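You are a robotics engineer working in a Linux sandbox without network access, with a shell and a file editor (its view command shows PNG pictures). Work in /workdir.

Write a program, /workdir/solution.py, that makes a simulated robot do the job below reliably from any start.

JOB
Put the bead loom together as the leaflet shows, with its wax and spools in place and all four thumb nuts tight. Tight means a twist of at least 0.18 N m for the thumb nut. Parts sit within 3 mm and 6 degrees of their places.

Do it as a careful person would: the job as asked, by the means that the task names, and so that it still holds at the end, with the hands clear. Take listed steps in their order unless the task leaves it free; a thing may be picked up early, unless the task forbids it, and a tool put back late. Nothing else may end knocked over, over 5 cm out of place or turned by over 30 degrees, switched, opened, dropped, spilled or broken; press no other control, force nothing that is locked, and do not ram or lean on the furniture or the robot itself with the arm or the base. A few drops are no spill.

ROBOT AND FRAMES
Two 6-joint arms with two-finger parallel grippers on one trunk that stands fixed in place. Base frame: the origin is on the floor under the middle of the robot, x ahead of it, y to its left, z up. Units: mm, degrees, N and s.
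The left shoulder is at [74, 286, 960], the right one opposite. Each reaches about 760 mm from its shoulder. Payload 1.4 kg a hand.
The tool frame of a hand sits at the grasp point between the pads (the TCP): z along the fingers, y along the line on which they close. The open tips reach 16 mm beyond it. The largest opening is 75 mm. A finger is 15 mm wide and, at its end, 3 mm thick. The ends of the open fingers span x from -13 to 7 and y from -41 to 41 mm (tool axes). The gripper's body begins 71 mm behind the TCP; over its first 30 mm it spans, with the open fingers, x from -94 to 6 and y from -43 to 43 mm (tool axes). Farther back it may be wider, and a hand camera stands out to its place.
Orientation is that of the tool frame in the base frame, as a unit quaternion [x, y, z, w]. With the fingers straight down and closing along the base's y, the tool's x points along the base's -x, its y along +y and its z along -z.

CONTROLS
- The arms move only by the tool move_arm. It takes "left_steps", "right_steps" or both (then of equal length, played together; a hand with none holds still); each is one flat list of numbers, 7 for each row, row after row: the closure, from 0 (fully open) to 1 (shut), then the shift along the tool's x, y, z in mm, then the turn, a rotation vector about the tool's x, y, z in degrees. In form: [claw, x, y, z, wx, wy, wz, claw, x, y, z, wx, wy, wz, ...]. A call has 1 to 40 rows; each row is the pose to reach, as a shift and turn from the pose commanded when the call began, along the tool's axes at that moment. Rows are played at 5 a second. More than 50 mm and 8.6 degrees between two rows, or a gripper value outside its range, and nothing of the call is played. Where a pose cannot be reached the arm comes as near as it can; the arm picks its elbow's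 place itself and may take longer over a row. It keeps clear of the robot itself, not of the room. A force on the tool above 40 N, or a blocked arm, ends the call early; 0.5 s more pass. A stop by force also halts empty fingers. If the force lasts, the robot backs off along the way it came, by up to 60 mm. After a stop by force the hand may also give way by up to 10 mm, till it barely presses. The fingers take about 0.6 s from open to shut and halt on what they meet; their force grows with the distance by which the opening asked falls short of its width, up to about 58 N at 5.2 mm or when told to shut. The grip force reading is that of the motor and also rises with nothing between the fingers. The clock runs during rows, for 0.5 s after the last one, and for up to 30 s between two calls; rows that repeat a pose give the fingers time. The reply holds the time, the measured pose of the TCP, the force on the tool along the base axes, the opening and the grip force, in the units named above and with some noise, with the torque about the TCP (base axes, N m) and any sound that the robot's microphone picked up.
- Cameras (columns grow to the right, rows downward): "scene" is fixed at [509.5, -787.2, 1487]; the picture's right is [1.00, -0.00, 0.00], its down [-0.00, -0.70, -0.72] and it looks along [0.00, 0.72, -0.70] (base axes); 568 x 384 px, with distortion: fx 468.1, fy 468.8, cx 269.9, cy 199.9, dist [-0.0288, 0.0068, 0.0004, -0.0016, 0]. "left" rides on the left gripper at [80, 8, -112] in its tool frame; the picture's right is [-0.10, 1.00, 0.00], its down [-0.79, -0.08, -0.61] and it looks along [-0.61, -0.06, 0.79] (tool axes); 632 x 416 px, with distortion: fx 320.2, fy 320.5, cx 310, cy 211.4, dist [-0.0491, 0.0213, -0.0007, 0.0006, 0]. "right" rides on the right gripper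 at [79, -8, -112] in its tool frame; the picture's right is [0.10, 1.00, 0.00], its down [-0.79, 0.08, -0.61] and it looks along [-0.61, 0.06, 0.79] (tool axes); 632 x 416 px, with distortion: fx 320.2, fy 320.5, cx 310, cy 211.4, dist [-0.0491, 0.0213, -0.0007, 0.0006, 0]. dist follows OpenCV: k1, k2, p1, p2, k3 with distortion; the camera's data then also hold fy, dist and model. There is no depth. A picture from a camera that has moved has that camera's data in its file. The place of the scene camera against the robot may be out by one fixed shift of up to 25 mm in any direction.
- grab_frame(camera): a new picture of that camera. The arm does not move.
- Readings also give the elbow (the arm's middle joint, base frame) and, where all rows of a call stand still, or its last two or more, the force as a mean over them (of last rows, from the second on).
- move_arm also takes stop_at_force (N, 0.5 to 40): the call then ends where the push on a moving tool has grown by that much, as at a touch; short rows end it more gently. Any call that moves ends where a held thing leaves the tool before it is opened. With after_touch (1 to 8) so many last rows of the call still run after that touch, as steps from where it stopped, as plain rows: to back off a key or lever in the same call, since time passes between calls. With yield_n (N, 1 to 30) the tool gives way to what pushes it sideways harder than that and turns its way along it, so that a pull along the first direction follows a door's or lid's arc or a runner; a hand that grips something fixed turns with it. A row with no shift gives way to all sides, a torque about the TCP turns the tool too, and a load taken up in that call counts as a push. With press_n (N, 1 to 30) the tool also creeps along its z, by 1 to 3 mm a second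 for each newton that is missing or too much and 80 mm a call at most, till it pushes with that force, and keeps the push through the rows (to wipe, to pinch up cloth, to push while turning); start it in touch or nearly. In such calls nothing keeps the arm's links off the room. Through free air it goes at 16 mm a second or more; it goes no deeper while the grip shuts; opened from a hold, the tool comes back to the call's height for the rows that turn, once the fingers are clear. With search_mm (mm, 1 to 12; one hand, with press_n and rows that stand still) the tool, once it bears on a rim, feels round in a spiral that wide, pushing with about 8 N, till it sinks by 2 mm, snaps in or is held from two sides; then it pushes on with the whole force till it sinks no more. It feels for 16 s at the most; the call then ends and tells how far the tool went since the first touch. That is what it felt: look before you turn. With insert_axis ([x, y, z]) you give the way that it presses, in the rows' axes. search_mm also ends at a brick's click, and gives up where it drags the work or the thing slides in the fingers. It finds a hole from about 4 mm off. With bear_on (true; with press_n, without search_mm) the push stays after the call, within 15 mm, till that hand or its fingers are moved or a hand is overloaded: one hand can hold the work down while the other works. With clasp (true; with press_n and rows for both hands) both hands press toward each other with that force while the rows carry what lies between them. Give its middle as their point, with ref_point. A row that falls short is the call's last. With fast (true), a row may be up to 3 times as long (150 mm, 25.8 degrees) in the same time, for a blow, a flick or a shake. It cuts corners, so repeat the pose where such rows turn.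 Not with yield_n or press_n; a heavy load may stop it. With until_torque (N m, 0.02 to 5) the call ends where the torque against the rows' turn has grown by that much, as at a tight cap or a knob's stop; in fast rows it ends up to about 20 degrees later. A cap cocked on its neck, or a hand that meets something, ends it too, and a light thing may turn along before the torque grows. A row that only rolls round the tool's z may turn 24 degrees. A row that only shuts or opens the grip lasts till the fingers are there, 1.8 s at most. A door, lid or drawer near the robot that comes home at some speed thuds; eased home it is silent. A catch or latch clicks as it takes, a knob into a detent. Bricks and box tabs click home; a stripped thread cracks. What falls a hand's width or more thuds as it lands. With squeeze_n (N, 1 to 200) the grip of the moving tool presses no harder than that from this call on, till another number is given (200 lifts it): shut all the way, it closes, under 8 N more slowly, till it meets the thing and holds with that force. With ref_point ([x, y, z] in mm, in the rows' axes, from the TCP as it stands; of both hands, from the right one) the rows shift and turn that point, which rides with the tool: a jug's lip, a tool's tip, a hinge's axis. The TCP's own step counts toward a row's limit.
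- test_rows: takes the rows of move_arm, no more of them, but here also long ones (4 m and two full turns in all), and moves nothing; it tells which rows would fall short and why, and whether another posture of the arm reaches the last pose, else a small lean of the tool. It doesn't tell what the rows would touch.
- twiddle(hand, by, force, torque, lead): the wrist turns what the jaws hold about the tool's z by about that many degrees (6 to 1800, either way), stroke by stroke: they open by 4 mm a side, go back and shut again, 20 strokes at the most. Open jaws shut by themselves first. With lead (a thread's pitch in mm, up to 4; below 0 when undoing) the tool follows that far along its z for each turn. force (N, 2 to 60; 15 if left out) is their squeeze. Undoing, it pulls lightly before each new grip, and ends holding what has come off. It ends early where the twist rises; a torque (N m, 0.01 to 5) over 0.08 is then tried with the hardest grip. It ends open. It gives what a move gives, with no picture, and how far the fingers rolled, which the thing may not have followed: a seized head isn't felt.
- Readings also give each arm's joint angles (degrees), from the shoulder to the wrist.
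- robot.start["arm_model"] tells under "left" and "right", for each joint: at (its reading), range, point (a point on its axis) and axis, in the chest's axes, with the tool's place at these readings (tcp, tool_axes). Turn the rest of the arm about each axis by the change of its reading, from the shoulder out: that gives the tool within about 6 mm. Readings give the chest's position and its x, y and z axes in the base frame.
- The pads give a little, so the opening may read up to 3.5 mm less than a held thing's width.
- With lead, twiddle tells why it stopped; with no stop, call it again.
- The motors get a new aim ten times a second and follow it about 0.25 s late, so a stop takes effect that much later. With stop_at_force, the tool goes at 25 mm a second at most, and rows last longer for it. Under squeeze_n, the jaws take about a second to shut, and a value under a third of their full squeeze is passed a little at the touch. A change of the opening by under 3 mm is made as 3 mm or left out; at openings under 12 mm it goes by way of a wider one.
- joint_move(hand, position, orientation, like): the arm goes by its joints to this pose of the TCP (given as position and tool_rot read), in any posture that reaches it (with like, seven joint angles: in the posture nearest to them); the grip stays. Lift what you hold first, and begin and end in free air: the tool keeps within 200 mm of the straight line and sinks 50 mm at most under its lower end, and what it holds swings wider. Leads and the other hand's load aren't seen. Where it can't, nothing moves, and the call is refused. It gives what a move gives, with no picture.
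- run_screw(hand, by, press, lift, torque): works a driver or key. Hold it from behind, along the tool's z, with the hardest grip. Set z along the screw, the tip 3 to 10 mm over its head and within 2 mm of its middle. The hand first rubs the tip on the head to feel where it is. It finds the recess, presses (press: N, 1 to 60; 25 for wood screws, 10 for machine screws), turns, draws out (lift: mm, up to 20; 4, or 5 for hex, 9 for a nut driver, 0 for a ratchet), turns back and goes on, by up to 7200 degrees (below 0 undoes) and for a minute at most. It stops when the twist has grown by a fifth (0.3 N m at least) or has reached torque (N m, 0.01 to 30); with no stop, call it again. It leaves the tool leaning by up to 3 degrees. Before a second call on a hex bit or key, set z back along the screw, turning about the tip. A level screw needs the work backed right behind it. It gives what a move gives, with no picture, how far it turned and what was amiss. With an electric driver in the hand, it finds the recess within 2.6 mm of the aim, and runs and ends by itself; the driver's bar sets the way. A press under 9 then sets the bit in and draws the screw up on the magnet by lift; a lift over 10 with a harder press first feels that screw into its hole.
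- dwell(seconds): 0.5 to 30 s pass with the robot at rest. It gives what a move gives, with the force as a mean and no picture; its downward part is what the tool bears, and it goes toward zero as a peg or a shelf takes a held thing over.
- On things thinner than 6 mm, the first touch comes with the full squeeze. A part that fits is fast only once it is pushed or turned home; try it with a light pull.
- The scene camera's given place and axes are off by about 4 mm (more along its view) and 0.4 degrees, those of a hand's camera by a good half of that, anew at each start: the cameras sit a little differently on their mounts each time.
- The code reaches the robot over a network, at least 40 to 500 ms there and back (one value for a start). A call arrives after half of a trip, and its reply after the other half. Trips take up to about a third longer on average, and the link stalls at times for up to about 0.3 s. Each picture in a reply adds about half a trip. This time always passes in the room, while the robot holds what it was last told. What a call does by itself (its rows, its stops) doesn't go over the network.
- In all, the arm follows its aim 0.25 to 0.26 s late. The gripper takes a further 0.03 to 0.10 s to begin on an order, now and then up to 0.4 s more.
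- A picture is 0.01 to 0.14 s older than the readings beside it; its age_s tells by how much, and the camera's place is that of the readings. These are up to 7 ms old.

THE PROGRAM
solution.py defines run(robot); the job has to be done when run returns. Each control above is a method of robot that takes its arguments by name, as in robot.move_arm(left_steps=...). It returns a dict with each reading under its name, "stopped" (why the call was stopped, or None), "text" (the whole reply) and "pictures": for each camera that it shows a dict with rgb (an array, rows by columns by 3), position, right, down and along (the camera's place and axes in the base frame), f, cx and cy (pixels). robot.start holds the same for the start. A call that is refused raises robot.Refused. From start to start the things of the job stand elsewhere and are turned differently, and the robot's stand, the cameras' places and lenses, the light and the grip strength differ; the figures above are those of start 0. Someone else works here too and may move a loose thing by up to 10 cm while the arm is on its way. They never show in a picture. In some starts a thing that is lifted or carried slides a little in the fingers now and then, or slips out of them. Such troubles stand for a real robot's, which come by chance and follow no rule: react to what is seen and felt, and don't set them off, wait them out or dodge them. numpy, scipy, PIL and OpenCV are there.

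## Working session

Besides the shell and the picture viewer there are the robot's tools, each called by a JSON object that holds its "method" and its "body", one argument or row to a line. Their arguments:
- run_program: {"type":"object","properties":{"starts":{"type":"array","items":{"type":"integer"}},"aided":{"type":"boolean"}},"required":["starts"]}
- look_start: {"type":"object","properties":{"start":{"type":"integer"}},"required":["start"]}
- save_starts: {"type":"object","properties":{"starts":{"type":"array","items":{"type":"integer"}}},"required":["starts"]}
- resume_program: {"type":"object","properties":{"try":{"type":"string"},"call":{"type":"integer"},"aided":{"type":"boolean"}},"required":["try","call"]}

Start 0 reads:
clock: 0.0
left_position: [266.6, 63.6, 983.3]
left_tool_rot: [0.002, 1.0, 0.0, 0.003]
left_contact_force: [-1.1, 0.6, 0.3]
left_wrist_torque: [-0.01, 0.0, -0.02]
left_grip_width: 75.0
left_grasp_force: 0.0
left_joint angles: [43.5, 15.7, 0.0, 85.9, 78.1, 90.3, 43.3]
left_elbow: [125.9, 236.9, 1214.1]
right_position: [325.3, -223.5, 983.1]
right_tool_rot: [0.001, 1.0, 0.004, 0.001]
right_contact_force: [-0.7, 0.3, 0.5]
right_wrist_torque: [-0.03, 0.02, 0.04]
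right_grip_width: 75.0
right_grasp_force: 0.1
right_joint angles: [13.6, 10.0, 0.0, 93.1, 76.8, 89.6, 13.7]
right_elbow: [123.9, -284.0, 1219.9]
chest position: [-0.0, -0.1, 960.1]
chest axes: [[1.0, 0.0, 0.0], [0.0, 1.0, 0.0], [0.0, 0.0, 1.0]]
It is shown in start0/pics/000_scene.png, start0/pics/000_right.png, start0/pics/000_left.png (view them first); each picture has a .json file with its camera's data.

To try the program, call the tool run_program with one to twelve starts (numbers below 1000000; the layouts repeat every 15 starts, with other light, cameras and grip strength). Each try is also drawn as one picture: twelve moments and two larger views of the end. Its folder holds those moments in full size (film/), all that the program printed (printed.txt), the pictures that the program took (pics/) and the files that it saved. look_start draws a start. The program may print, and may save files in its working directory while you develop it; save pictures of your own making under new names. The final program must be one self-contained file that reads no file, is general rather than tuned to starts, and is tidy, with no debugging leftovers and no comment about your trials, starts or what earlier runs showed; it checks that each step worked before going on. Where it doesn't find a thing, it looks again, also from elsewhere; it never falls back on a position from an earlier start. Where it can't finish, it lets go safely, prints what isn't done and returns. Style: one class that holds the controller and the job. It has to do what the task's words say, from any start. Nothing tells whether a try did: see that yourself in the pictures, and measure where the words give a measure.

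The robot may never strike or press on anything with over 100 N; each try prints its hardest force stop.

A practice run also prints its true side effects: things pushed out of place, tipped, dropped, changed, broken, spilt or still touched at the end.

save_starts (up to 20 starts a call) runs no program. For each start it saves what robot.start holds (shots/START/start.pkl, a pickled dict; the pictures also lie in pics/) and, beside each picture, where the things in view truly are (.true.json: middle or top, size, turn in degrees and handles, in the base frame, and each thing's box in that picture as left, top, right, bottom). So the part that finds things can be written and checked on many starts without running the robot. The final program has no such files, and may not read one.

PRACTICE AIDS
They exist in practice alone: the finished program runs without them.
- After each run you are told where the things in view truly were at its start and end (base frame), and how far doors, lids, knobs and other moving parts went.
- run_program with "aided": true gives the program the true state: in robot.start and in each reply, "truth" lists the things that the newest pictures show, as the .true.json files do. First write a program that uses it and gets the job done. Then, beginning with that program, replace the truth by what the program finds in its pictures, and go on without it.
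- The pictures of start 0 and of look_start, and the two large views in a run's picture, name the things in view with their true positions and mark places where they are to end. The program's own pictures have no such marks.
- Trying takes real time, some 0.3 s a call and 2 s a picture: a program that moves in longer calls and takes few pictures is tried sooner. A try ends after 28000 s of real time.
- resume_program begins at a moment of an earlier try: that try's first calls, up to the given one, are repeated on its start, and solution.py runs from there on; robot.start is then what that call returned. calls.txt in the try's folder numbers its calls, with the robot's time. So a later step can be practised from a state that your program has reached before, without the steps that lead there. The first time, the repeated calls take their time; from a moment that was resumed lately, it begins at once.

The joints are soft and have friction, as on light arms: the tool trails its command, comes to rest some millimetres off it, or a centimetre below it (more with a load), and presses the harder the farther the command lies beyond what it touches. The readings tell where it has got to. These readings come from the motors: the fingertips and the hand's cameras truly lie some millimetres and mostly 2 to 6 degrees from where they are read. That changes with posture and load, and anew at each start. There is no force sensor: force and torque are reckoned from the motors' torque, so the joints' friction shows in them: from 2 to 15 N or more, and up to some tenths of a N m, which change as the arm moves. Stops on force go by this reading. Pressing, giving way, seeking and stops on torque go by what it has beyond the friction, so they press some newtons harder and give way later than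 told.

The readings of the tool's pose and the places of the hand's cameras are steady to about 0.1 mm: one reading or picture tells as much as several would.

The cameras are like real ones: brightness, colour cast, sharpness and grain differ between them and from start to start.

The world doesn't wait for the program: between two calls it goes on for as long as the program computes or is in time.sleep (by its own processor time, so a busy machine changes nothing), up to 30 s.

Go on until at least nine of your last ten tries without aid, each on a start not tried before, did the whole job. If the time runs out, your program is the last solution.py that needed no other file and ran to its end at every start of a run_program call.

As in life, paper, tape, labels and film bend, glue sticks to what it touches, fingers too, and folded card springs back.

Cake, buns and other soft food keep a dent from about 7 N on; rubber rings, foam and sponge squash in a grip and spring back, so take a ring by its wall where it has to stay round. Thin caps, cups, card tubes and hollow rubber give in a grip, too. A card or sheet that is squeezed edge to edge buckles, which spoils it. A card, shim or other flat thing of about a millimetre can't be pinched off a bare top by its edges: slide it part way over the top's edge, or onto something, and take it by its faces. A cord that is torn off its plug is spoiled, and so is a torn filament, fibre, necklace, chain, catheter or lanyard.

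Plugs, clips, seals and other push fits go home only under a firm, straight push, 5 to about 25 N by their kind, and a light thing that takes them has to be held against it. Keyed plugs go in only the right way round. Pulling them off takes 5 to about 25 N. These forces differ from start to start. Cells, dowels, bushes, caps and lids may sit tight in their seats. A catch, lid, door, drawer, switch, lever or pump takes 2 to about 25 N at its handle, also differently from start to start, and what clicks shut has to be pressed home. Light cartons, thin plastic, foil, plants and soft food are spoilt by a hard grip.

```bash
cd /workdir; ls -laR . | head -60; cat start0/pics/*.json; nproc; free -g
```

```text
.:
total 16
drwxr-xr-x  4 agent agent 4096 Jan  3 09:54 .
drwxr-xr-x 22 root  root  4096 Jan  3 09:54 ..
drwxr-xr-x  2 agent agent 4096 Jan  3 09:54 pics
drwxr-xr-x  3 agent agent 4096 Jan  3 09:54 start0

./pics:
total 8
drwxr-xr-x 2 agent agent 4096 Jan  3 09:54 .
drwxr-xr-x 4 agent agent 4096 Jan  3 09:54 ..

./start0:
total 12
drwxr-xr-x 3 agent agent 4096 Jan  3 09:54 .
drwxr-xr-x 4 agent agent 4096 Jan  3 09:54 ..
drwxr-xr-x 2 agent agent 4096 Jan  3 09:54 pics

./start0/pics:
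total 1044
drwxr-xr-x 2 agent agent   4096 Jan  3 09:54 .
drwxr-xr-x 3 agent agent   4096 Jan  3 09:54 ..
-rw-r--r-- 1 agent agent    273 Jan  1  1970 000_left.json
-rw-r--r-- 1 agent agent 347139 Jan  1  1970 000_left.png
-rw-r--r-- 1 agent agent    275 Jan  1  1970 000_right.json
-rw-r--r-- 1 agent agent 322758 Jan  1  1970 000_right.png
-rw-r--r-- 1 agent agent    273 Jan  1  1970 000_scene.json
-rw-r--r-- 1 agent agent 373021 Jan  1  1970 000_scene.png
{"position": [186.8, 71.7, 1095.7], "right": [0.1001, 0.995, 0.0018], "down": [0.7815, -0.0796, 0.6188], "along": [0.6159, -0.0605, -0.7855], "f": 320.2, "cx": 310.0, "cy": 211.4, "fy": 320.5, "dist": [-0.0491, 0.0213, -0.0007, 0.0006, 0], "model": "radial", "age_s": 0.03}{"position": [245.0, -232.7, 1095.8], "right": [-0.0967, 0.9953, 0.008], "down": [0.7856, 0.0713, 0.6145], "along": [0.6111, 0.0656, -0.7888], "f": 320.2, "cx": 310.0, "cy": 211.4, "fy": 320.5, "dist": [-0.0491, 0.0213, -0.0007, 0.0006, 0], "model": "radial", "age_s": 0.049}{"position": [509.5, -787.2, 1487.0], "right": [1.0, -0.0045, 0.0], "down": [-0.0031, -0.6962, -0.7178], "along": [0.0032, 0.7178, -0.6962], "f": 468.1, "cx": 269.9, "cy": 199.9, "fy": 468.8, "dist": [-0.0288, 0.0068, 0.0004, -0.0016, 0], "model": "radial", "age_s": 0.028}2
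               total        used        free      shared  buff/cache   available
Mem:               3           0           3           0           0           3
Swap:              0           0           0
```

View /workdir/start0/pics/000_scene.png

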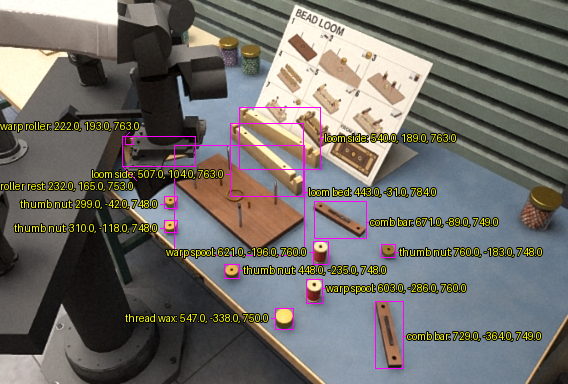

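View /workdir/start0/pics/000_right.png

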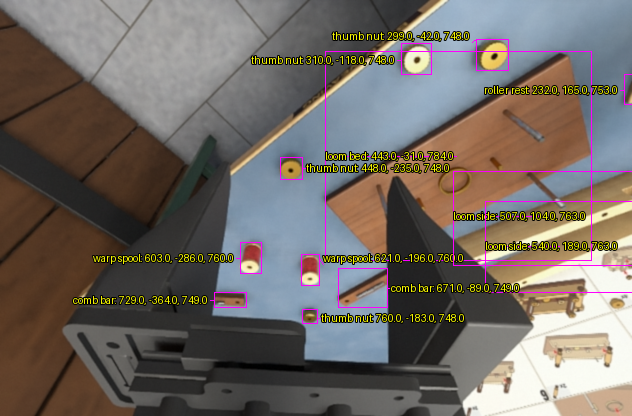

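View /workdir/start0/pics/000_left.png

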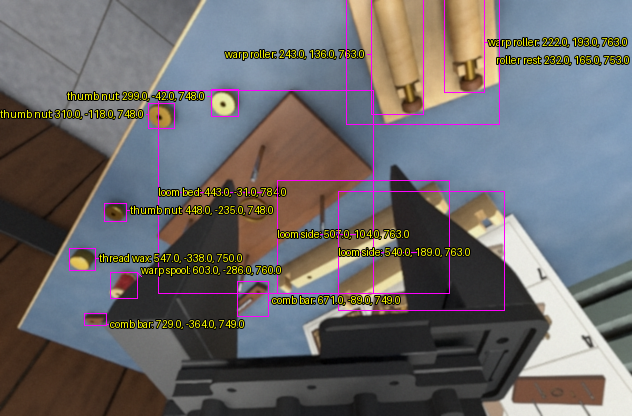

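{"method": "save_starts", "body": {
  "starts": [0,1,2,3,4,5,6,7,8,9,10,11,12,13,14]
}}

```text
shots/0: start.pkl, pics/000_scene.true.json, pics/000_right.true.json, pics/000_left.true.json
shots/1: start.pkl, pics/000_scene.true.json, pics/000_right.true.json, pics/000_left.true.json
shots/2: start.pkl, pics/000_scene.true.json, pics/000_right.true.json, pics/000_left.true.json
shots/3: start.pkl, pics/000_scene.true.json, pics/000_right.true.json, pics/000_left.true.json
shots/4: start.pkl, pics/000_scene.true.json, pics/000_right.true.json, pics/000_left.true.json
shots/5: start.pkl, pics/000_scene.true.json, pics/000_right.true.json, pics/000_left.true.json
shots/6: start.pkl, pics/000_scene.true.json, pics/000_right.true.json, pics/000_left.true.json
shots/7: start.pkl, pics/000_scene.true.json, pics/000_right.true.json, pics/000_left.true.json
shots/8: start.pkl, pics/000_scene.true.json, pics/000_right.true.json, pics/000_left.true.json
shots/9: start.pkl, pics/000_scene.true.json, pics/000_right.true.json, pics/000_left.true.json
shots/10: start.pkl, pics/000_scene.true.json, pics/000_right.true.json, pics/000_left.true.json
shots/11: start.pkl, pics/000_scene.true.json, pics/000_right.true.json, pics/000_left.true.json
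shots/12: start.pkl, pics/000_scene.true.json, pics/000_right.true.json, pics/000_left.true.json
shots/13: start.pkl, pics/000_scene.true.json, pics/000_right.true.json, pics/000_left.true.json
shots/14: start.pkl, pics/000_scene.true.json, pics/000_right.true.json, pics/000_left.true.json
```

{"method": "look_start", "body": {
  "start": 1
}}

```text
clock: 0.0
left_position: [323.4, 227.8, 982.6]
left_tool_rot: [-0.001, 1.0, -0.004, 0.003]
left_contact_force: [0.2, -0.5, -0.1]
left_wrist_torque: [-0.01, -0.01, 0.03]
left_grip_width: 75.0
left_grasp_force: 0.0
left_joint angles: [13.1, 9.1, 0.0, 94.1, 76.4, 89.7, 13.2]
left_elbow: [119.9, 286.1, 1221.1]
right_position: [264.3, -69.5, 982.8]
right_tool_rot: [-0.002, 1.0, -0.002, 0.001]
right_contact_force: [0.6, -0.1, 0.0]
right_wrist_torque: [-0.01, -0.04, 0.02]
right_grip_width: 75.0
right_grasp_force: 0.0
right_joint angles: [43.0, 14.7, 0.0, 87.3, 78.1, 90.2, 42.8]
right_elbow: [124.0, -241.1, 1214.8]
chest position: [-0.0, -0.1, 960.1]
chest axes: [[1.0, 0.0, 0.0], [0.0, 1.0, 0.0], [0.0, 0.0, 1.0]]
pictures: runs/002_start1/pics/000_scene.png, runs/002_start1/pics/000_right.png, runs/002_start1/pics/000_left.png
```

```bash
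cd /workdir; ls shots/0 shots/0/pics; cat shots/0/pics/000_scene.true.json; echo; python3 -c "
import pickle
d=pickle.load(open('shots/0/start.pkl','rb'))
for k,v in d.items():
    if k!='pictures': print(k, v)
for k,v in d['pictures'].items():
    print(k,{a:(b if a!='rgb' else b.shape) for a,b in v.items()})
"; python3 -c "import cv2,scipy,numpy,sys;print(cv2.__version__,scipy.__version__,numpy.__version__,sys.version)"; pip list 2>/dev/null
```

```text
shots/0:
pics
start.pkl

shots/0/pics:
000_left.json
000_left.png
000_left.true.json
000_right.json
000_right.png
000_right.true.json
000_scene.json
000_scene.png
000_scene.true.json
{"time_s": 0.0, "things": [{"name": "loom bed", "centre": [443.0, -31.0, 784.0], "size": [300.0, 140.0, 88.0], "yaw": -47.0, "tilt": 0, "foot_top_z": [740.0, 828.0], "box": [174, 145, 304, 255]}, {"name": "thread wax", "centre": [547.0, -338.0, 750.0], "size": [32.0, 32.0, 20.0], "yaw": -150.0, "tilt": 0, "foot_top_z": [740.0, 760.0], "box": [275, 308, 293, 329]}, {"name": "warp spool", "centre": [621.0, -196.0, 760.0], "size": [27.0, 27.0, 40.0], "yaw": -11.0, "tilt": 0, "foot_top_z": [740.0, 780.0], "box": [313, 241, 328, 264]}, {"name": "loom side", "centre": [507.0, 104.0, 763.0], "size": [276.0, 18.0, 46.0], "yaw": 126.0, "tilt": 0, "foot_top_z": [740.0, 786.0], "box": [230, 123, 303, 196]}, {"name": "warp roller", "centre": [222.0, 193.0, 763.0], "size": [26.0, 144.0, 26.0], "yaw": -70.0, "tilt": 8, "foot_top_z": [748.0, 778.0], "box": [125, 136, 133, 144]}, {"name": "comb bar", "centre": [729.0, -364.0, 749.0], "size": [22.0, 124.0, 18.0], "yaw": -179.0, "tilt": 0, "foot_top_z": [740.0, 758.0], "box": [375, 301, 403, 368]}, {"name": "warp spool", "centre": [603.0, -286.0, 760.0], "size": [27.0, 27.0, 40.0], "yaw": -105.0, "tilt": 0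, "foot_top_z": [740.0, 780.0], "box": [306, 279, 322, 303]}, {"name": "loom side", "centre": [540.0, 189.0, 763.0], "size": [276.0, 18.0, 46.0], "yaw": -46.0, "tilt": 0, "foot_top_z": [740.0, 786.0], "box": [239, 107, 320, 169]}, {"name": "warp roller", "centre": [243.0, 136.0, 763.0], "size": [26.0, 144.0, 26.0], "yaw": -70.0, "tilt": 8, "foot_top_z": [748.0, 778.0]}, {"name": "comb bar", "centre": [671.0, -89.0, 749.0], "size": [22.0, 124.0, 18.0], "yaw": -132.0, "tilt": 0, "foot_top_z": [740.0, 758.0], "box": [314, 201, 366, 238]}, {"name": "thumb nut", "centre": [299.0, -42.0, 748.0], "size": [27.0, 27.0, 17.0], "yaw": -47.0, "tilt": 0, "foot_top_z": [740.0, 757.0], "box": [164, 196, 177, 208]}, {"name": "thumb nut", "centre": [310.0, -118.0, 748.0], "size": [27.0, 27.0, 17.0], "yaw": 111.0, "tilt": 0, "foot_top_z": [740.0, 757.0], "box": [164, 220, 177, 232]}, {"name": "thumb nut", "centre": [448.0, -235.0, 748.0], "size": [27.0, 27.0, 17.0], "yaw": 70.0, "tilt": 0, "foot_top_z": [740.0, 757.0], "box": [224, 264, 239, 278]}, {"name": "thumb nut", "centre": [760.0, -183.0, 748.0], "size": [27.0, 27.0, 17.0], "yaw": -40.0, "tilt": 0, "foot_top_z": [740.0, 757.0], "box": [381, 244, 395, 257]}, {"name": "roller rest", "centre": [232.0, 165.0, 753.0], "size": [124.0, 170.0, 26.0], "yaw": -70.0, "tilt": 0, "foot_top_z": [740.0, 766.0], "box": [122, 136, 195, 166]}]}
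stopped None
text clock: 0.0
left_position: [266.6, 63.6, 983.3]
left_tool_rot: [0.002, 1.0, 0.0, 0.003]
left_contact_force: [-1.1, 0.6, 0.3]
left_wrist_torque: [-0.01, 0.0, -0.02]
left_grip_width: 75.0
left_grasp_force: 0.0
left_joint angles: [43.5, 15.7, 0.0, 85.9, 78.1, 90.3, 43.3]
left_elbow: [125.9, 236.9, 1214.1]
right_position: [325.3, -223.5, 983.1]
right_tool_rot: [0.001, 1.0, 0.004, 0.001]
right_contact_force: [-0.7, 0.3, 0.5]
right_wrist_torque: [-0.03, 0.02, 0.04]
right_grip_width: 75.0
right_grasp_force: 0.1
right_joint angles: [13.6, 10.0, 0.0, 93.1, 76.8, 89.6, 13.7]
right_elbow: [123.9, -284.0, 1219.9]
chest position: [-0.0, -0.1, 960.1]
chest axes: [[1.0, 0.0, 0.0], [0.0, 1.0, 0.0], [0.0, 0.0, 1.0]]
clock 0.0
left_position [266.6, 63.6, 983.3]
left_tool_rot [0.002, 1.0, 0.0, 0.003]
left_contact_force [-1.1, 0.6, 0.3]
left_wrist_torque [-0.01, 0.0, -0.02]
left_grip_width 75.0
left_grasp_force 0.0
left_joint angles [43.5, 15.7, 0.0, 85.9, 78.1, 90.3, 43.3]
left_elbow [125.9, 236.9, 1214.1]
right_position [325.3, -223.5, 983.1]
right_tool_rot [0.001, 1.0, 0.004, 0.001]
right_contact_force [-0.7, 0.3, 0.5]
right_wrist_torque [-0.03, 0.02, 0.04]
right_grip_width 75.0
right_grasp_force 0.1
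right_joint angles [13.6, 10.0, 0.0, 93.1, 76.8, 89.6, 13.7]
right_elbow [123.9, -284.0, 1219.9]
chest position [-0.0, -0.1, 960.1]
chest axes [[1.0, 0.0, 0.0], [0.0, 1.0, 0.0], [0.0, 0.0, 1.0]]
arm_model {'left': {'at': [43.52, 15.7, 0.0, 85.86, 78.13, 90.32, 43.33], 'range': [[-148.0, 173.0], [-88.0, 118.0], [0.0, 0.0], [2.0, 175.0], [-88.0, 88.0], [2.0, 178.0], [-118.0, 118.0]], 'point': [[60.0, 300.0, -40.9], [74.5, 286.2, 0.0], [74.5, 286.2, 0.0], [126.3, 237.0, 254.2], [309.1, 63.5, 263.9], [338.0, 36.0, 190.1], [309.7, 63.2, 154.6]], 'axis': [[0.0, 0.0, -1.0], [0.6886, 0.7252, 0.0], [0.0, 0.0, 0.0], [0.6886, 0.7252, 0.0], [0.6886, 0.7252, 0.0], [0.7252, -0.6886, 0.0055], [-0.0078, -0.0002, 1.0]], 'slides': [False, False, False, False, False, False, False], 'tcp': [266.7, 63.4, 23.2], 'tool_axes': [[-1.0, 0.0032, -0.0078], [0.0032, 1.0, 0.0002], [0.0078, 0.0002, -1.0]]}, 'right': {'at': [13.64, 9.97, 0.0, 93.06, 76.79, 89.59, 13.72], 'range': [[-148.0, 173.0], [-88.0, 118.0], [0.0, 0.0], [2.0, 175.0], [-88.0, 88.0], [2.0, 178.0], [-118.0, 118.0]], 'point': [[60.0, -300.0, -40.9], [79.4, -295.3, 0.0], [79.4, -295.3, 0.0], [123.8, -284.5, 260.0], [368.9, -225.0, 263.2], [407.6, -215.6, 189.4], [369.2, -224.7, 153.9]], 'axis': [[0.0, 0.0, 1.0], [-0.2359, 0.9718, 0.0], [0.0, 0.0, 0.0], [-0.2359, 0.9718, 0.0], [-0.2359, 0.9718, 0.0], [-0.9718, -0.2359, -0.0032], [0.0014, 0.0077, -1.0]], 'slides': [False, False, False, False, False, False, False], 'tcp': [325.4, -223.6, 22.9], 'tool_axes': [[-1.0, 0.0013, -0.0014], [0.0013, 1.0, 0.0077], [0.0014, 0.0077, -1.0]]}}
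scene {'position': array([ 509.5, -787.2, 1487. ]), 'right': array([ 1.    , -0.0045,  0.    ]), 'down': array([-0.0031, -0.6962, -0.7178]), 'along': array([ 0.0032,  0.7178, -0.6962]), 'f': 468.1, 'cx': 269.9, 'cy': 199.9, 'fy': 468.8, 'dist': array([-0.0288,  0.0068,  0.0004, -0.0016,  0.    ]), 'model': 'radial', 'age_s': 0.028, 'rgb': (384, 568, 3)}
right {'position': array([ 245. , -232.7, 1095.8]), 'right': array([-0.0967,  0.9953,  0.008 ]), 'down': array([0.7856, 0.0713, 0.6145]), 'along': array([ 0.6111,  0.0656, -0.7888]), 'f': 320.2, 'cx': 310.0, 'cy': 211.4, 'fy': 320.5, 'dist': array([-0.0491,  0.0213, -0.0007,  0.0006,  0.    ]), 'model': 'radial', 'age_s': 0.049, 'rgb': (416, 632, 3)}
left {'position': array([ 186.8,   71.7, 1095.7]), 'right': array([0.1001, 0.995 , 0.0018]), 'down': array([ 0.7815, -0.0796,  0.6188]), 'along': array([ 0.6159, -0.0605, -0.7855]), 'f': 320.2, 'cx': 310.0, 'cy': 211.4, 'fy': 320.5, 'dist': array([-0.0491,  0.0213, -0.0007,  0.0006,  0.    ]), 'model': 'radial', 'age_s': 0.03, 'rgb': (416, 632, 3)}
4.12.0 1.16.1 2.3.5 3.13.15 (main, Aug  5 2026, 12:25:43) [GCC 15.3.0]
```

```bash
cd /workdir; mkdir -p v; python3 -c "
import cv2,numpy as np
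for j,ss in enumerate([range(0,6),range(6,12),range(12,15)]):
    ims=[cv2.imread(f'shots/{s}/pics/000_scene.png') for s in ss]
    H=max(i.shape[0] for i in ims);W=max(i.shape[1] for i in ims)
    print([i.shape for i in ims])
    ims=[cv2.copyMakeBorder(i,0,H-i.shape[0],0,W-i.shape[1],0) for i in ims]
    while len(ims)<6: ims.append(ims[0]*0)
    cv2.imwrite(f'v/sc{j}.png',np.vstack([np.hstack(ims[:3]),np.hstack(ims[3:])]))
"
```

```text
[(384, 568, 3), (384, 568, 3), (384, 568, 3), (384, 568, 3), (384, 568, 3), (384, 568, 3)]
[(384, 568, 3), (384, 568, 3), (384, 568, 3), (384, 568, 3), (384, 568, 3), (384, 568, 3)]
[(384, 568, 3), (384, 568, 3), (384, 568, 3)]
```

View /workdir/v/sc0.png

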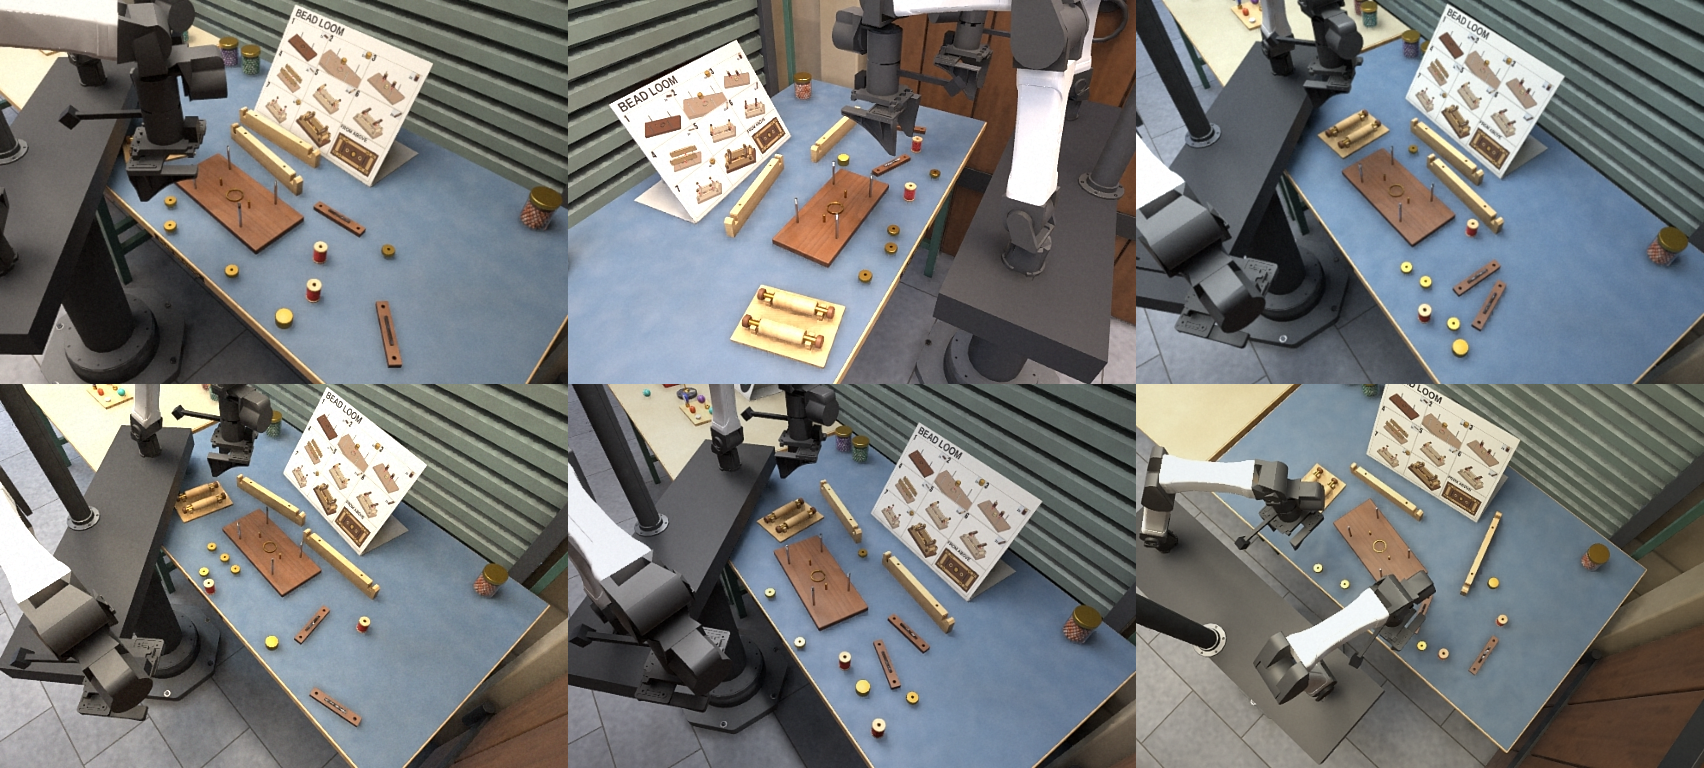

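View /workdir/v/sc1.png

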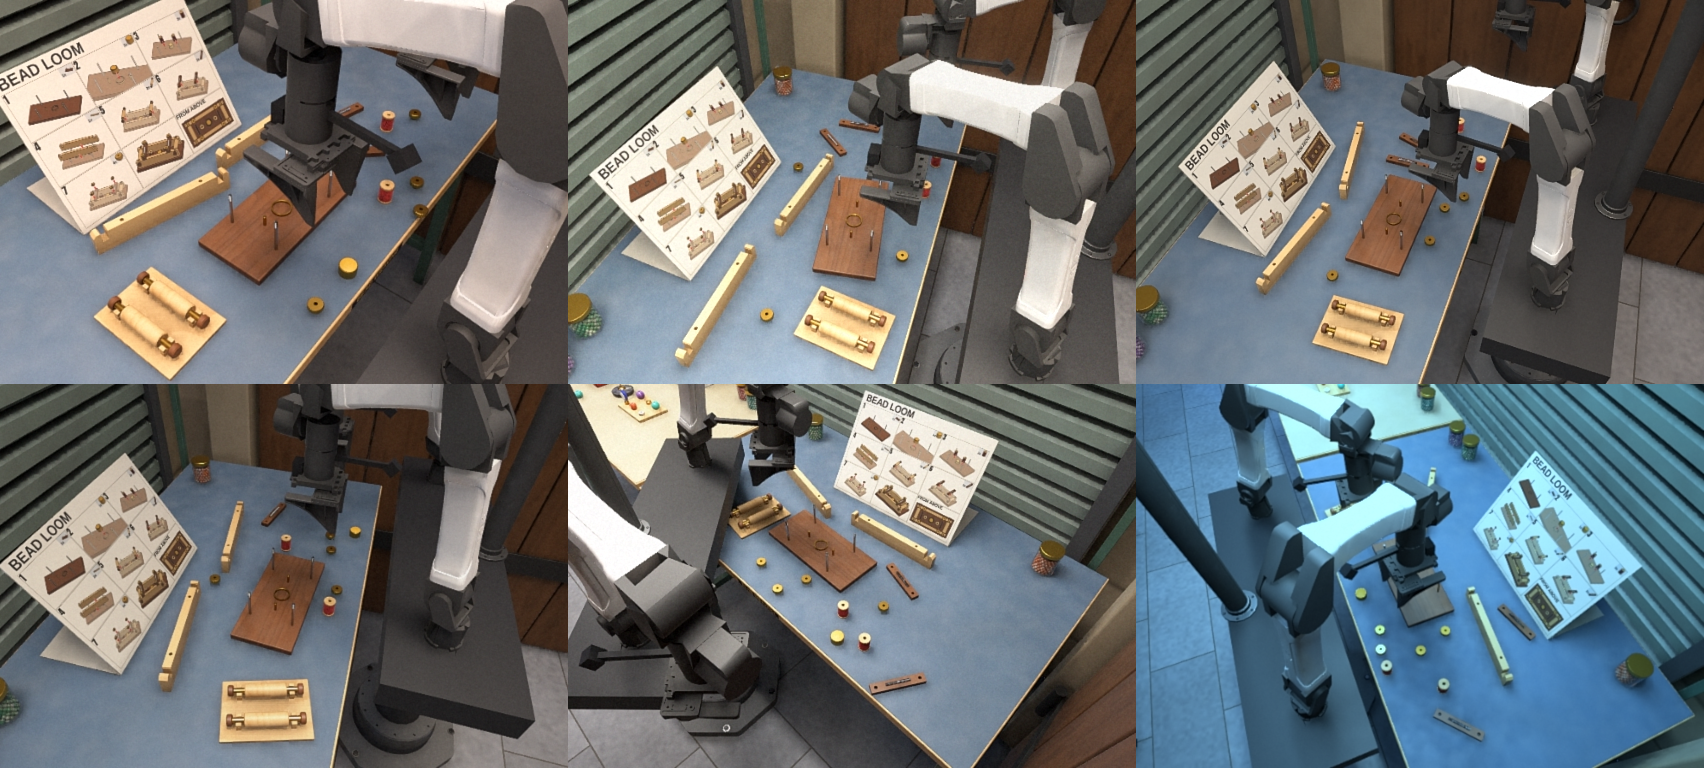

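View /workdir/v/sc2.png

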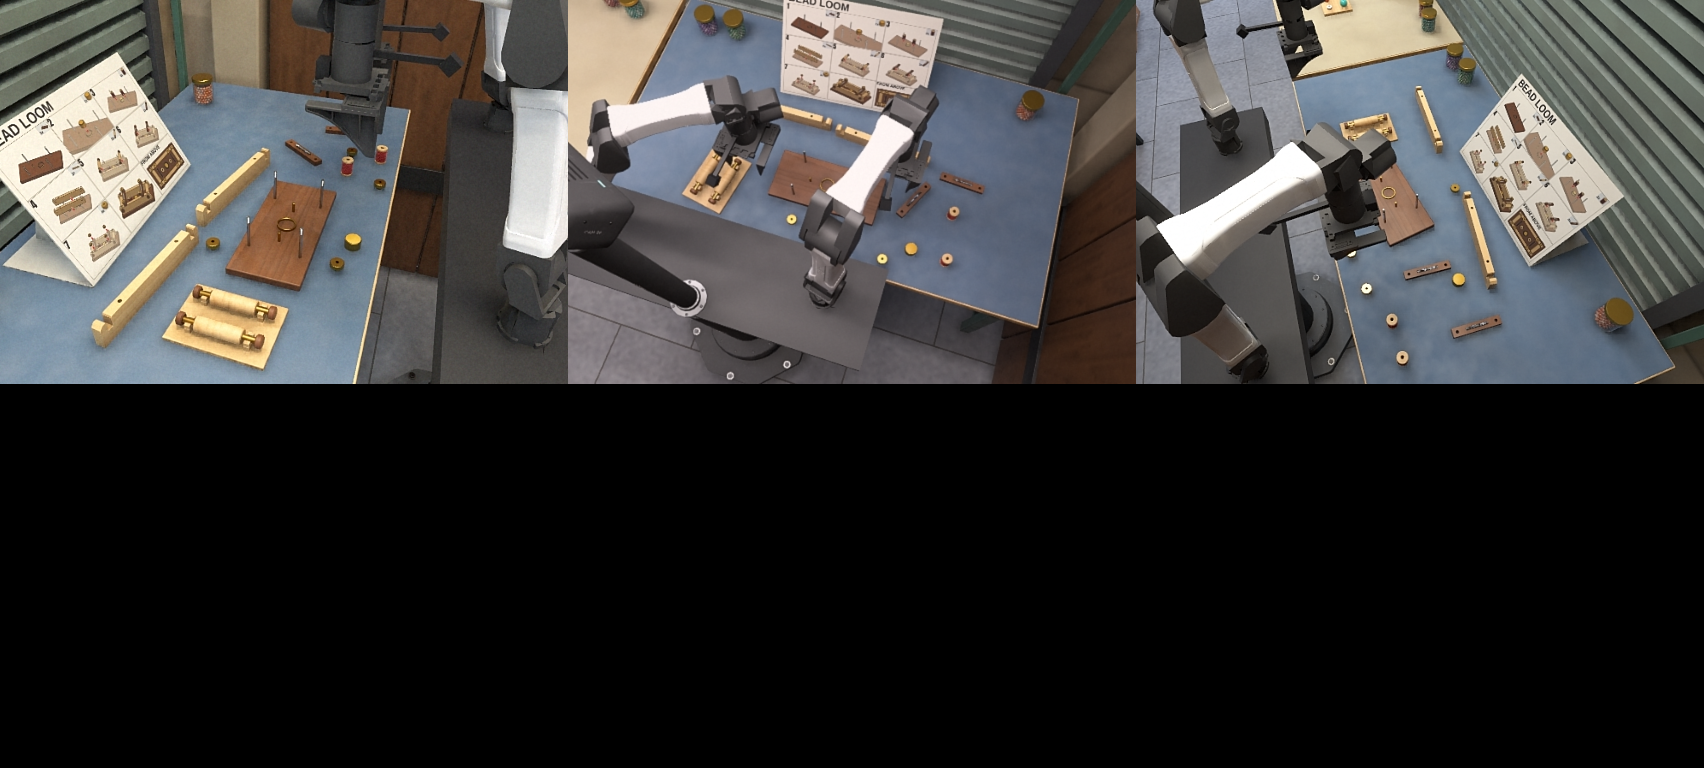

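```bash
cd /workdir; python3 -c "
import json,pickle,numpy as np
for s in range(15):
    d=pickle.load(open(f'shots/{s}/start.pkl','rb'))
    T={}
    for c in ['scene','left','right']:
        for t in json.load(open(f'shots/{s}/pics/000_{c}.true.json'))['things']:
            T[(t['name'],tuple(t['centre']))]=t
    bed=[t for t in T.values() if t['name']=='loom bed'][0]
    print('START',s,'L',d['left_position'],d['left_tool_rot'],'R',d['right_position'],d['right_tool_rot'],'chest',d['chest position'],'cam',d['pictures']['scene']['position'],d['pictures']['scene']['f'], d['pictures']['left']['f'])
    print('   ','; '.join(f\"{k[0].split()[-1]} {int(k[1][0])},{int(k[1][1])},{int(k[1][2])} y{int(t['yaw'])}\" for k,t in sorted(T.items())))
"
python3 -c "
import cv2
a=cv2.imread('/workdir/shots/6/pics/000_scene.png')[0:240,0:260]
cv2.imwrite('/workdir/v/a.png',cv2.resize(a,None,fx=5,fy=5,interpolation=cv2.INTER_CUBIC))
"
```

```text
START 0 L [266.6, 63.6, 983.3] [0.002, 1.0, 0.0, 0.003] R [325.3, -223.5, 983.1] [0.001, 1.0, 0.004, 0.001] chest [-0.0, -0.1, 960.1] cam [ 509.5 -787.2 1487. ] 468.1 320.2
    bar 671,-89,749 y-132; bar 729,-364,749 y-179; bed 443,-31,784 y-47; side 507,104,763 y126; side 540,189,763 y-46; rest 232,165,753 y-70; wax 547,-338,750 y-150; nut 299,-42,748 y-47; nut 310,-118,748 y111; nut 448,-235,748 y70; nut 760,-183,748 y-40; roller 222,193,763 y-70; roller 243,136,763 y-70; spool 603,-286,760 y-105; spool 621,-196,760 y-11
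START 1 L [323.4, 227.8, 982.6] [-0.001, 1.0, -0.004, 0.003] R [264.3, -69.5, 982.8] [-0.002, 1.0, -0.002, 0.001] chest [-0.0, -0.1, 960.1] cam [ 104.6  871.9 1385.5] 413.5 320.2
    bar 425,-4,749 y158; bar 468,-208,749 y103; bed 460,240,784 y-90; side 620,-57,763 y91; side 652,281,763 y102; rest 385,535,753 y-78; wax 546,45,750 y-18; nut 300,285,748 y-147; nut 308,-18,748 y-84; nut 313,378,748 y86; nut 317,232,748 y-59; roller 378,563,763 y-78; roller 391,505,763 y-78; spool 334,98,760 y-72; spool 397,-113,760 y-139
START 2 L [265.1, 70.1, 983.0] [0.001, 1.0, 0.001, 0.004] R [247.0, -482.7, 981.8] [-0.001, 1.0, -0.009, 0.0] chest [-0.0, 0.1, 959.8] cam [ 587.1 -697.  1621.5] 432.2 320.2
    bar 675,-222,749 y-45; bar 706,-283,749 y-24; bed 453,-17,784 y-41; side 560,146,763 y139; side 620,7,763 y-44; rest 289,189,753 y-39; wax 652,-390,750 y45; nut 471,146,748 y71; nut 515,-228,748 y165; nut 563,-256,748 y-68; nut 634,-342,748 y143; roller 266,208,763 y-39; roller 313,170,763 y-39; spool 571,-332,760 y131; spool 653,-100,760 y-63
START 3 L [318.3, 101.1, 984.8] [0.0, 1.0, -0.006, 0.003] R [241.2, -487.9, 986.0] [0.0, 1.0, -0.011, 0.0] chest [-0.0, 0.0, 960.0] cam [ 545.8 -682.5 1635.7] 383.2 320.2
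    bar 593,-210,749 y-35; bar 651,-415,749 y-120; leaflet 677,254,873 y-54; bed 462,23,784 y132; side 444,218,763 y144; side 660,-16,763 y-44; rest 223,209,753 y-57; wax 494,-273,750 y-11; nut 287,-76,748 y44; nut 293,16,748 y124; nut 337,-21,748 y59; nut 373,-59,748 y96; roller 207,233,763 y-57; roller 240,183,763 y-57; spool 313,-128,760 y122; spool 720,-207,760 y71
START 4 L [294.3, 157.4, 984.2] [-0.001, 1.0, -0.003, -0.002] R [258.1, -464.7, 978.3] [-0.002, 1.0, -0.006, -0.008] chest [0.1, 0.1, 959.8] cam [ 581.5 -689.5 1577.3] 403.1 320.2
    bar 614,-227,749 y-153; bar 657,-134,749 y49; bed 404,-9,784 y128; side 410,271,763 y125; side 664,-8,763 y-48; rest 265,217,753 y-37; wax 570,-300,750 y127; nut 292,-82,748 y-37; nut 406,-214,748 y-85; nut 508,108,748 y175; nut 679,-303,748 y-132; roller 242,235,763 y-37; roller 290,199,763 y-37; spool 520,-247,760 y-127; spool 615,-386,760 y-62
START 5 L [272.7, -2.6, 984.1] [0.001, 1.0, -0.005, 0.0] R [246.6, -355.3, 982.6] [-0.004, 1.0, 0.001, 0.003] chest [-0.0, 0.0, 960.0] cam [ 145.2 -519.5 2130.4] 481.7 320.2
    bar 401,-360,749 y109; bar 425,-574,749 y-85; bed 470,-133,784 y-102; side 617,-28,763 y-87; side 655,-377,763 y16; rest 470,146,753 y-87; wax 609,-461,750 y-80; nut 299,-40,748 y18; nut 308,-311,748 y-92; nut 316,-134,748 y73; nut 328,-423,748 y82; roller 469,175,763 y-87; roller 472,115,763 y-87; spool 348,-485,760 y162; spool 534,-549,760 y95
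START 6 L [295.6, 264.4, 983.5] [-0.001, 1.0, 0.004, 0.003] R [267.0, -51.4, 984.0] [-0.002, 1.0, -0.01, -0.003] chest [0.1, 0.1, 960.1] cam [  62.9  683.8 1459.2] 518.2 320.2
    bar 450,-86,749 y-47; bar 545,-173,749 y-16; bed 465,147,784 y90; side 631,-14,763 y-94; side 633,282,763 y-104; rest 478,441,753 y-89; wax 299,181,750 y-136; nut 264,-12,748 y54; nut 299,275,748 y69; nut 305,-77,748 y151; nut 412,-276,748 y-105; roller 477,470,763 y-89; roller 478,410,763 y-89; spool 336,-8,760 y-2; spool 443,-202,760 y-39
START 7 L [305.8, 137.6, 983.7] [0.0, 1.0, 0.0, 0.003] R [293.3, -161.3, 984.0] [0.002, 1.0, 0.004, 0.003] chest [-0.1, -0.0, 960.0] cam [ 249.1  713.1 1578.6] 442.6 320.2
    bar 564,-342,749 y-87; bar 612,-242,749 y50; bed 454,33,784 y100; side 598,-15,763 y84; side 642,334,763 y-90; rest 385,288,753 y-95; wax 411,-185,750 y174; nut 320,88,748 y180; nut 390,-248,748 y-107; nut 540,326,748 y-146; nut 661,-105,748 y55; roller 382,258,763 y-95; roller 387,318,763 y-95; spool 314,-256,760 y-179; spool 317,-130,760 y138
START 8 L [290.5, 168.3, 983.1] [-0.001, 1.0, 0.001, 0.005] R [267.4, -451.4, 980.7] [0.0, 1.0, -0.009, -0.003] chest [-0.2, 0.0, 959.9] cam [ 134.9  920.8 1792.5] 518.2 320.2
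    bar 500,-163,749 y-109; bar 501,-78,749 y90; bed 460,140,784 y-90; side 648,-28,763 y-77; side 653,301,763 y-98; rest 426,445,753 y-87; wax 377,-82,750 y-137; nut 313,-2,748 y-114; nut 350,53,748 y-33; nut 353,169,748 y-51; nut 537,344,748 y90; roller 424,475,763 y-87; roller 428,415,763 y-87; spool 301,-131,760 y90; spool 403,-272,760 y-92
START 9 L [297.2, 152.4, 983.2] [-0.001, 1.0, -0.003, 0.0] R [319.3, -100.1, 983.4] [0.0, 1.0, 0.0, 0.003] chest [0.1, 0.1, 960.2] cam [ 242.   840.7 1438.7] 396.7 320.2
    bar 444,-254,749 y-92; bar 514,-153,749 y-12; bed 397,186,784 y-93; side 576,355,763 y-79; side 589,-3,763 y-79; rest 350,473,753 y-72; wax 264,-126,750 y19; nut 275,124,748 y-49; nut 316,-25,748 y-126; nut 330,-91,748 y-174; nut 575,173,748 y-129; roller 341,501,763 y-72; roller 360,444,763 y-72; spool 283,192,760 y-179; spool 439,-8,760 y177
START 10 L [267.7, 65.0, 984.9] [-0.001, 1.0, -0.012, 0.008] R [240.5, -485.3, 984.3] [0.0, 1.0, -0.007, -0.002] chest [-0.2, 0.2, 960.0] cam [ 468.4 -722.8 1566. ] 401.5 320.2
    bar 599,-356,749 y-77; bar 638,-69,749 y27; bed 423,48,784 y-46; side 373,300,763 y-60; side 620,71,763 y139; rest 224,191,753 y-52; wax 468,-243,750 y130; nut 264,-7,748 y65; nut 316,-100,748 y18; nut 388,-68,748 y41; nut 582,-155,748 y14; roller 206,214,763 y-52; roller 243,167,763 y-52; spool 483,-170,760 y139; spool 530,-261,760 y-78
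START 11 L [266.4, 69.2, 983.4] [-0.001, 1.0, 0.0, 0.005] R [294.5, -158.9, 983.0] [0.002, 1.0, 0.004, 0.003] chest [-0.0, -0.1, 960.1] cam [ 176.5 -567.5 1675.5] 373.8 320.2
    bar 357,-438,749 y-139; bar 624,-253,749 y-164; bed 410,-10,784 y-90; side 527,-259,763 y-97; side 579,248,763 y59; rest 334,293,753 y-81; wax 255,-15,750 y-139; nut 250,-194,748 y87; nut 267,-141,748 y-174; nut 345,-235,748 y144; nut 429,-208,748 y37; roller 330,322,763 y-81; roller 339,263,763 y-81; spool 246,-249,760 y147; spool 359,-344,760 y79
START 12 L [301.0, 142.7, 1024.9] [0.002, 1.0, -0.004, 0.001] R [315.6, -112.3, 982.6] [-0.001, 1.0, -0.001, 0.003] chest [0.0, 0.1, 960.0] cam [ 257.2  796.2 1384.6] 492.5 320.2
    bar 409,-380,749 y98; bar 498,-235,749 y-128; bed 452,73,784 y-91; side 597,-27,763 y-101; side 632,291,763 y83; rest 478,328,753 y-92; wax 318,72,750 y-132; nut 295,-145,748 y24; nut 335,143,748 y-112; nut 380,-267,748 y-118; nut 573,161,748 y-103; roller 477,297,763 y-92; roller 479,357,763 y-92; spool 308,-261,760 y-69; spool 377,-181,760 y79
START 13 L [270.9, -40.2, 983.6] [0.002, 1.0, -0.003, 0.005] R [311.7, -376.8, 1024.2] [-0.003, 1.0, 0.003, -0.009] chest [0.1, -0.1, 960.1] cam [-125.1 -396.8 2092.2] 518.2 320.2
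    bar 397,-448,749 y64; bar 485,-563,749 y177; bed 360,-210,784 y-90; side 520,-321,763 y-94; side 537,-26,763 y91; rest 293,92,753 y-100; wax 258,-476,750 y11; nut 209,-410,748 y148; nut 217,-278,748 y119; nut 241,-224,748 y-4; nut 241,-148,748 y-104; roller 287,62,763 y-100; roller 298,121,763 y-100; spool 255,-571,760 y71; spool 385,-558,760 y-30
START 14 L [279.5, 435.2, 981.0] [-0.001, 1.0, 0.009, -0.003] R [289.0, -167.2, 1031.2] [0.002, 1.0, 0.003, -0.001] chest [0.1, -0.0, 960.0] cam [ 320.8 -511.  1673.7] 366.8 320.2
    bar 485,-183,749 y-93; bar 550,-355,749 y88; bed 455,70,784 y-81; side 645,-144,763 y-99; side 667,314,763 y-95; rest 464,333,753 y-92; wax 551,-235,750 y178; nut 307,-75,748 y-114; nut 310,95,748 y-70; nut 321,-184,748 y-107; nut 649,30,748 y119; roller 464,302,763 y-92; roller 465,362,763 y-92; spool 357,-370,760 y-14; spool 359,-283,760 y103
```

View /workdir/v/a.png

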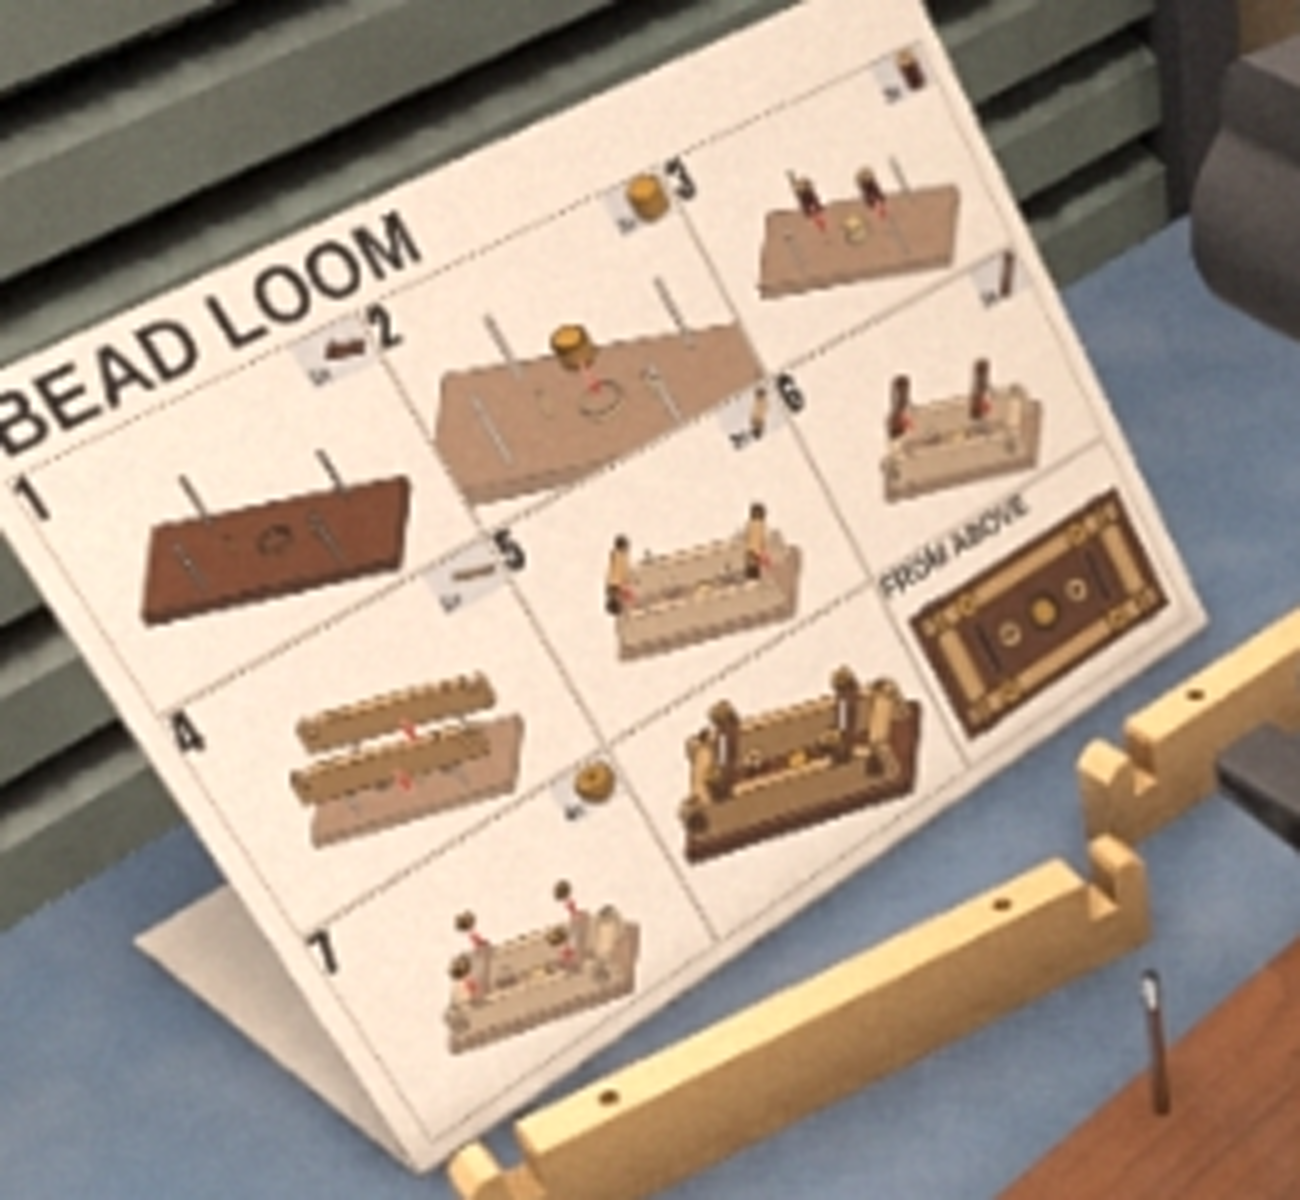

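```bash
cd /workdir; cat > solution.py <<'EOF'
import numpy as np, pickle, time
from scipy.spatial.transform import Rotation as Rot
LOG=[]
def pose(r,h):
    return np.array(r[h+'_position'],float), Rot.from_quat(r[h+'_tool_rot']).as_matrix()
def down(yaw,pitch=0):
    R=np.diag([-1.,1,-1])
    return Rot.from_euler('z',yaw,degrees=True).as_matrix()@Rot.from_euler('y',-pitch,degrees=True).as_matrix()@R
class C:
    def __init__(s,robot):
        s.robot=robot; s.r=robot.start
    def log(s,tag,r):
        LOG.append((tag,r))
        print(tag, 'pics',list(r.get('pictures',{})), 'clock',r.get('clock'),'stopped',r.get('stopped'))
    def go(s,h,p,R,claw=0,step=40,**kw):
        p0,R0=pose(s.r,h)
        d=R0.T@(np.array(p)-p0); w=Rot.from_matrix(R0.T@R).as_rotvec(degrees=True)
        n=int(max(1,np.ceil(np.linalg.norm(d)/step),np.ceil(np.linalg.norm(w)/8)))
        rows=[]
        for i in range(1,n+1): rows+=[claw,*(d*i/n),*(w*i/n)]
        t=time.time()
        s.r=s.robot.move_arm(**{h+'_steps':[float(x) for x in rows]},**kw)
        s.log('go',s.r)
        p1,R1=pose(s.r,h)
        print('  err',np.round(p1-p,1),np.round(Rot.from_matrix(R1@R.T).as_rotvec(degrees=True),1),'real',time.time()-t)
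def run(robot):
    c=C(robot); c.log('start',robot.start)
    print([a for a in dir(robot) if not a.startswith('_')])
    c.go('left',[560,150,960],down(0,25))
    print(c.r['text']); print(c.r.keys())
    t=time.time(); r=robot.grab_frame(camera='left'); print(time.time()-t); c.log('grab',r); print(r['text']); print(r.keys())
    c.go('left',[660,200,930],down(0,30))
    c.log('grab',robot.grab_frame(camera='left'))
    c.go('left',[660,80,900],down(0,30))
    c.log('grab',robot.grab_frame(camera='left'))
    c.go('left',[465,147,950],down(0,0))
    c.go('left',[465,147,950],down(0,0))
    c.log('grab',robot.grab_frame(camera='left'))
    c.go('left',[490,147,880],down(0,-20))
    c.log('grab',robot.grab_frame(camera='left'))
    c.go('left',[490,440,850],down(0,-20))
    c.log('grab',robot.grab_frame(camera='left'))
    c.go('left',[620,282,850],down(0,0))
    c.log('grab',robot.grab_frame(camera='left'))
    c.go('left',[400,350,1000],down(0,0))
    c.go('right',[450,-86,820],down(0,-10))
    c.log('grab',robot.grab_frame(camera='right'))
    c.go('right',[310,-40,830],down(0,0))
    c.log('grab',robot.grab_frame(camera='right'))
    pickle.dump(LOG,open('log.pkl','wb'))
EOF
```

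```text
(no output)
```

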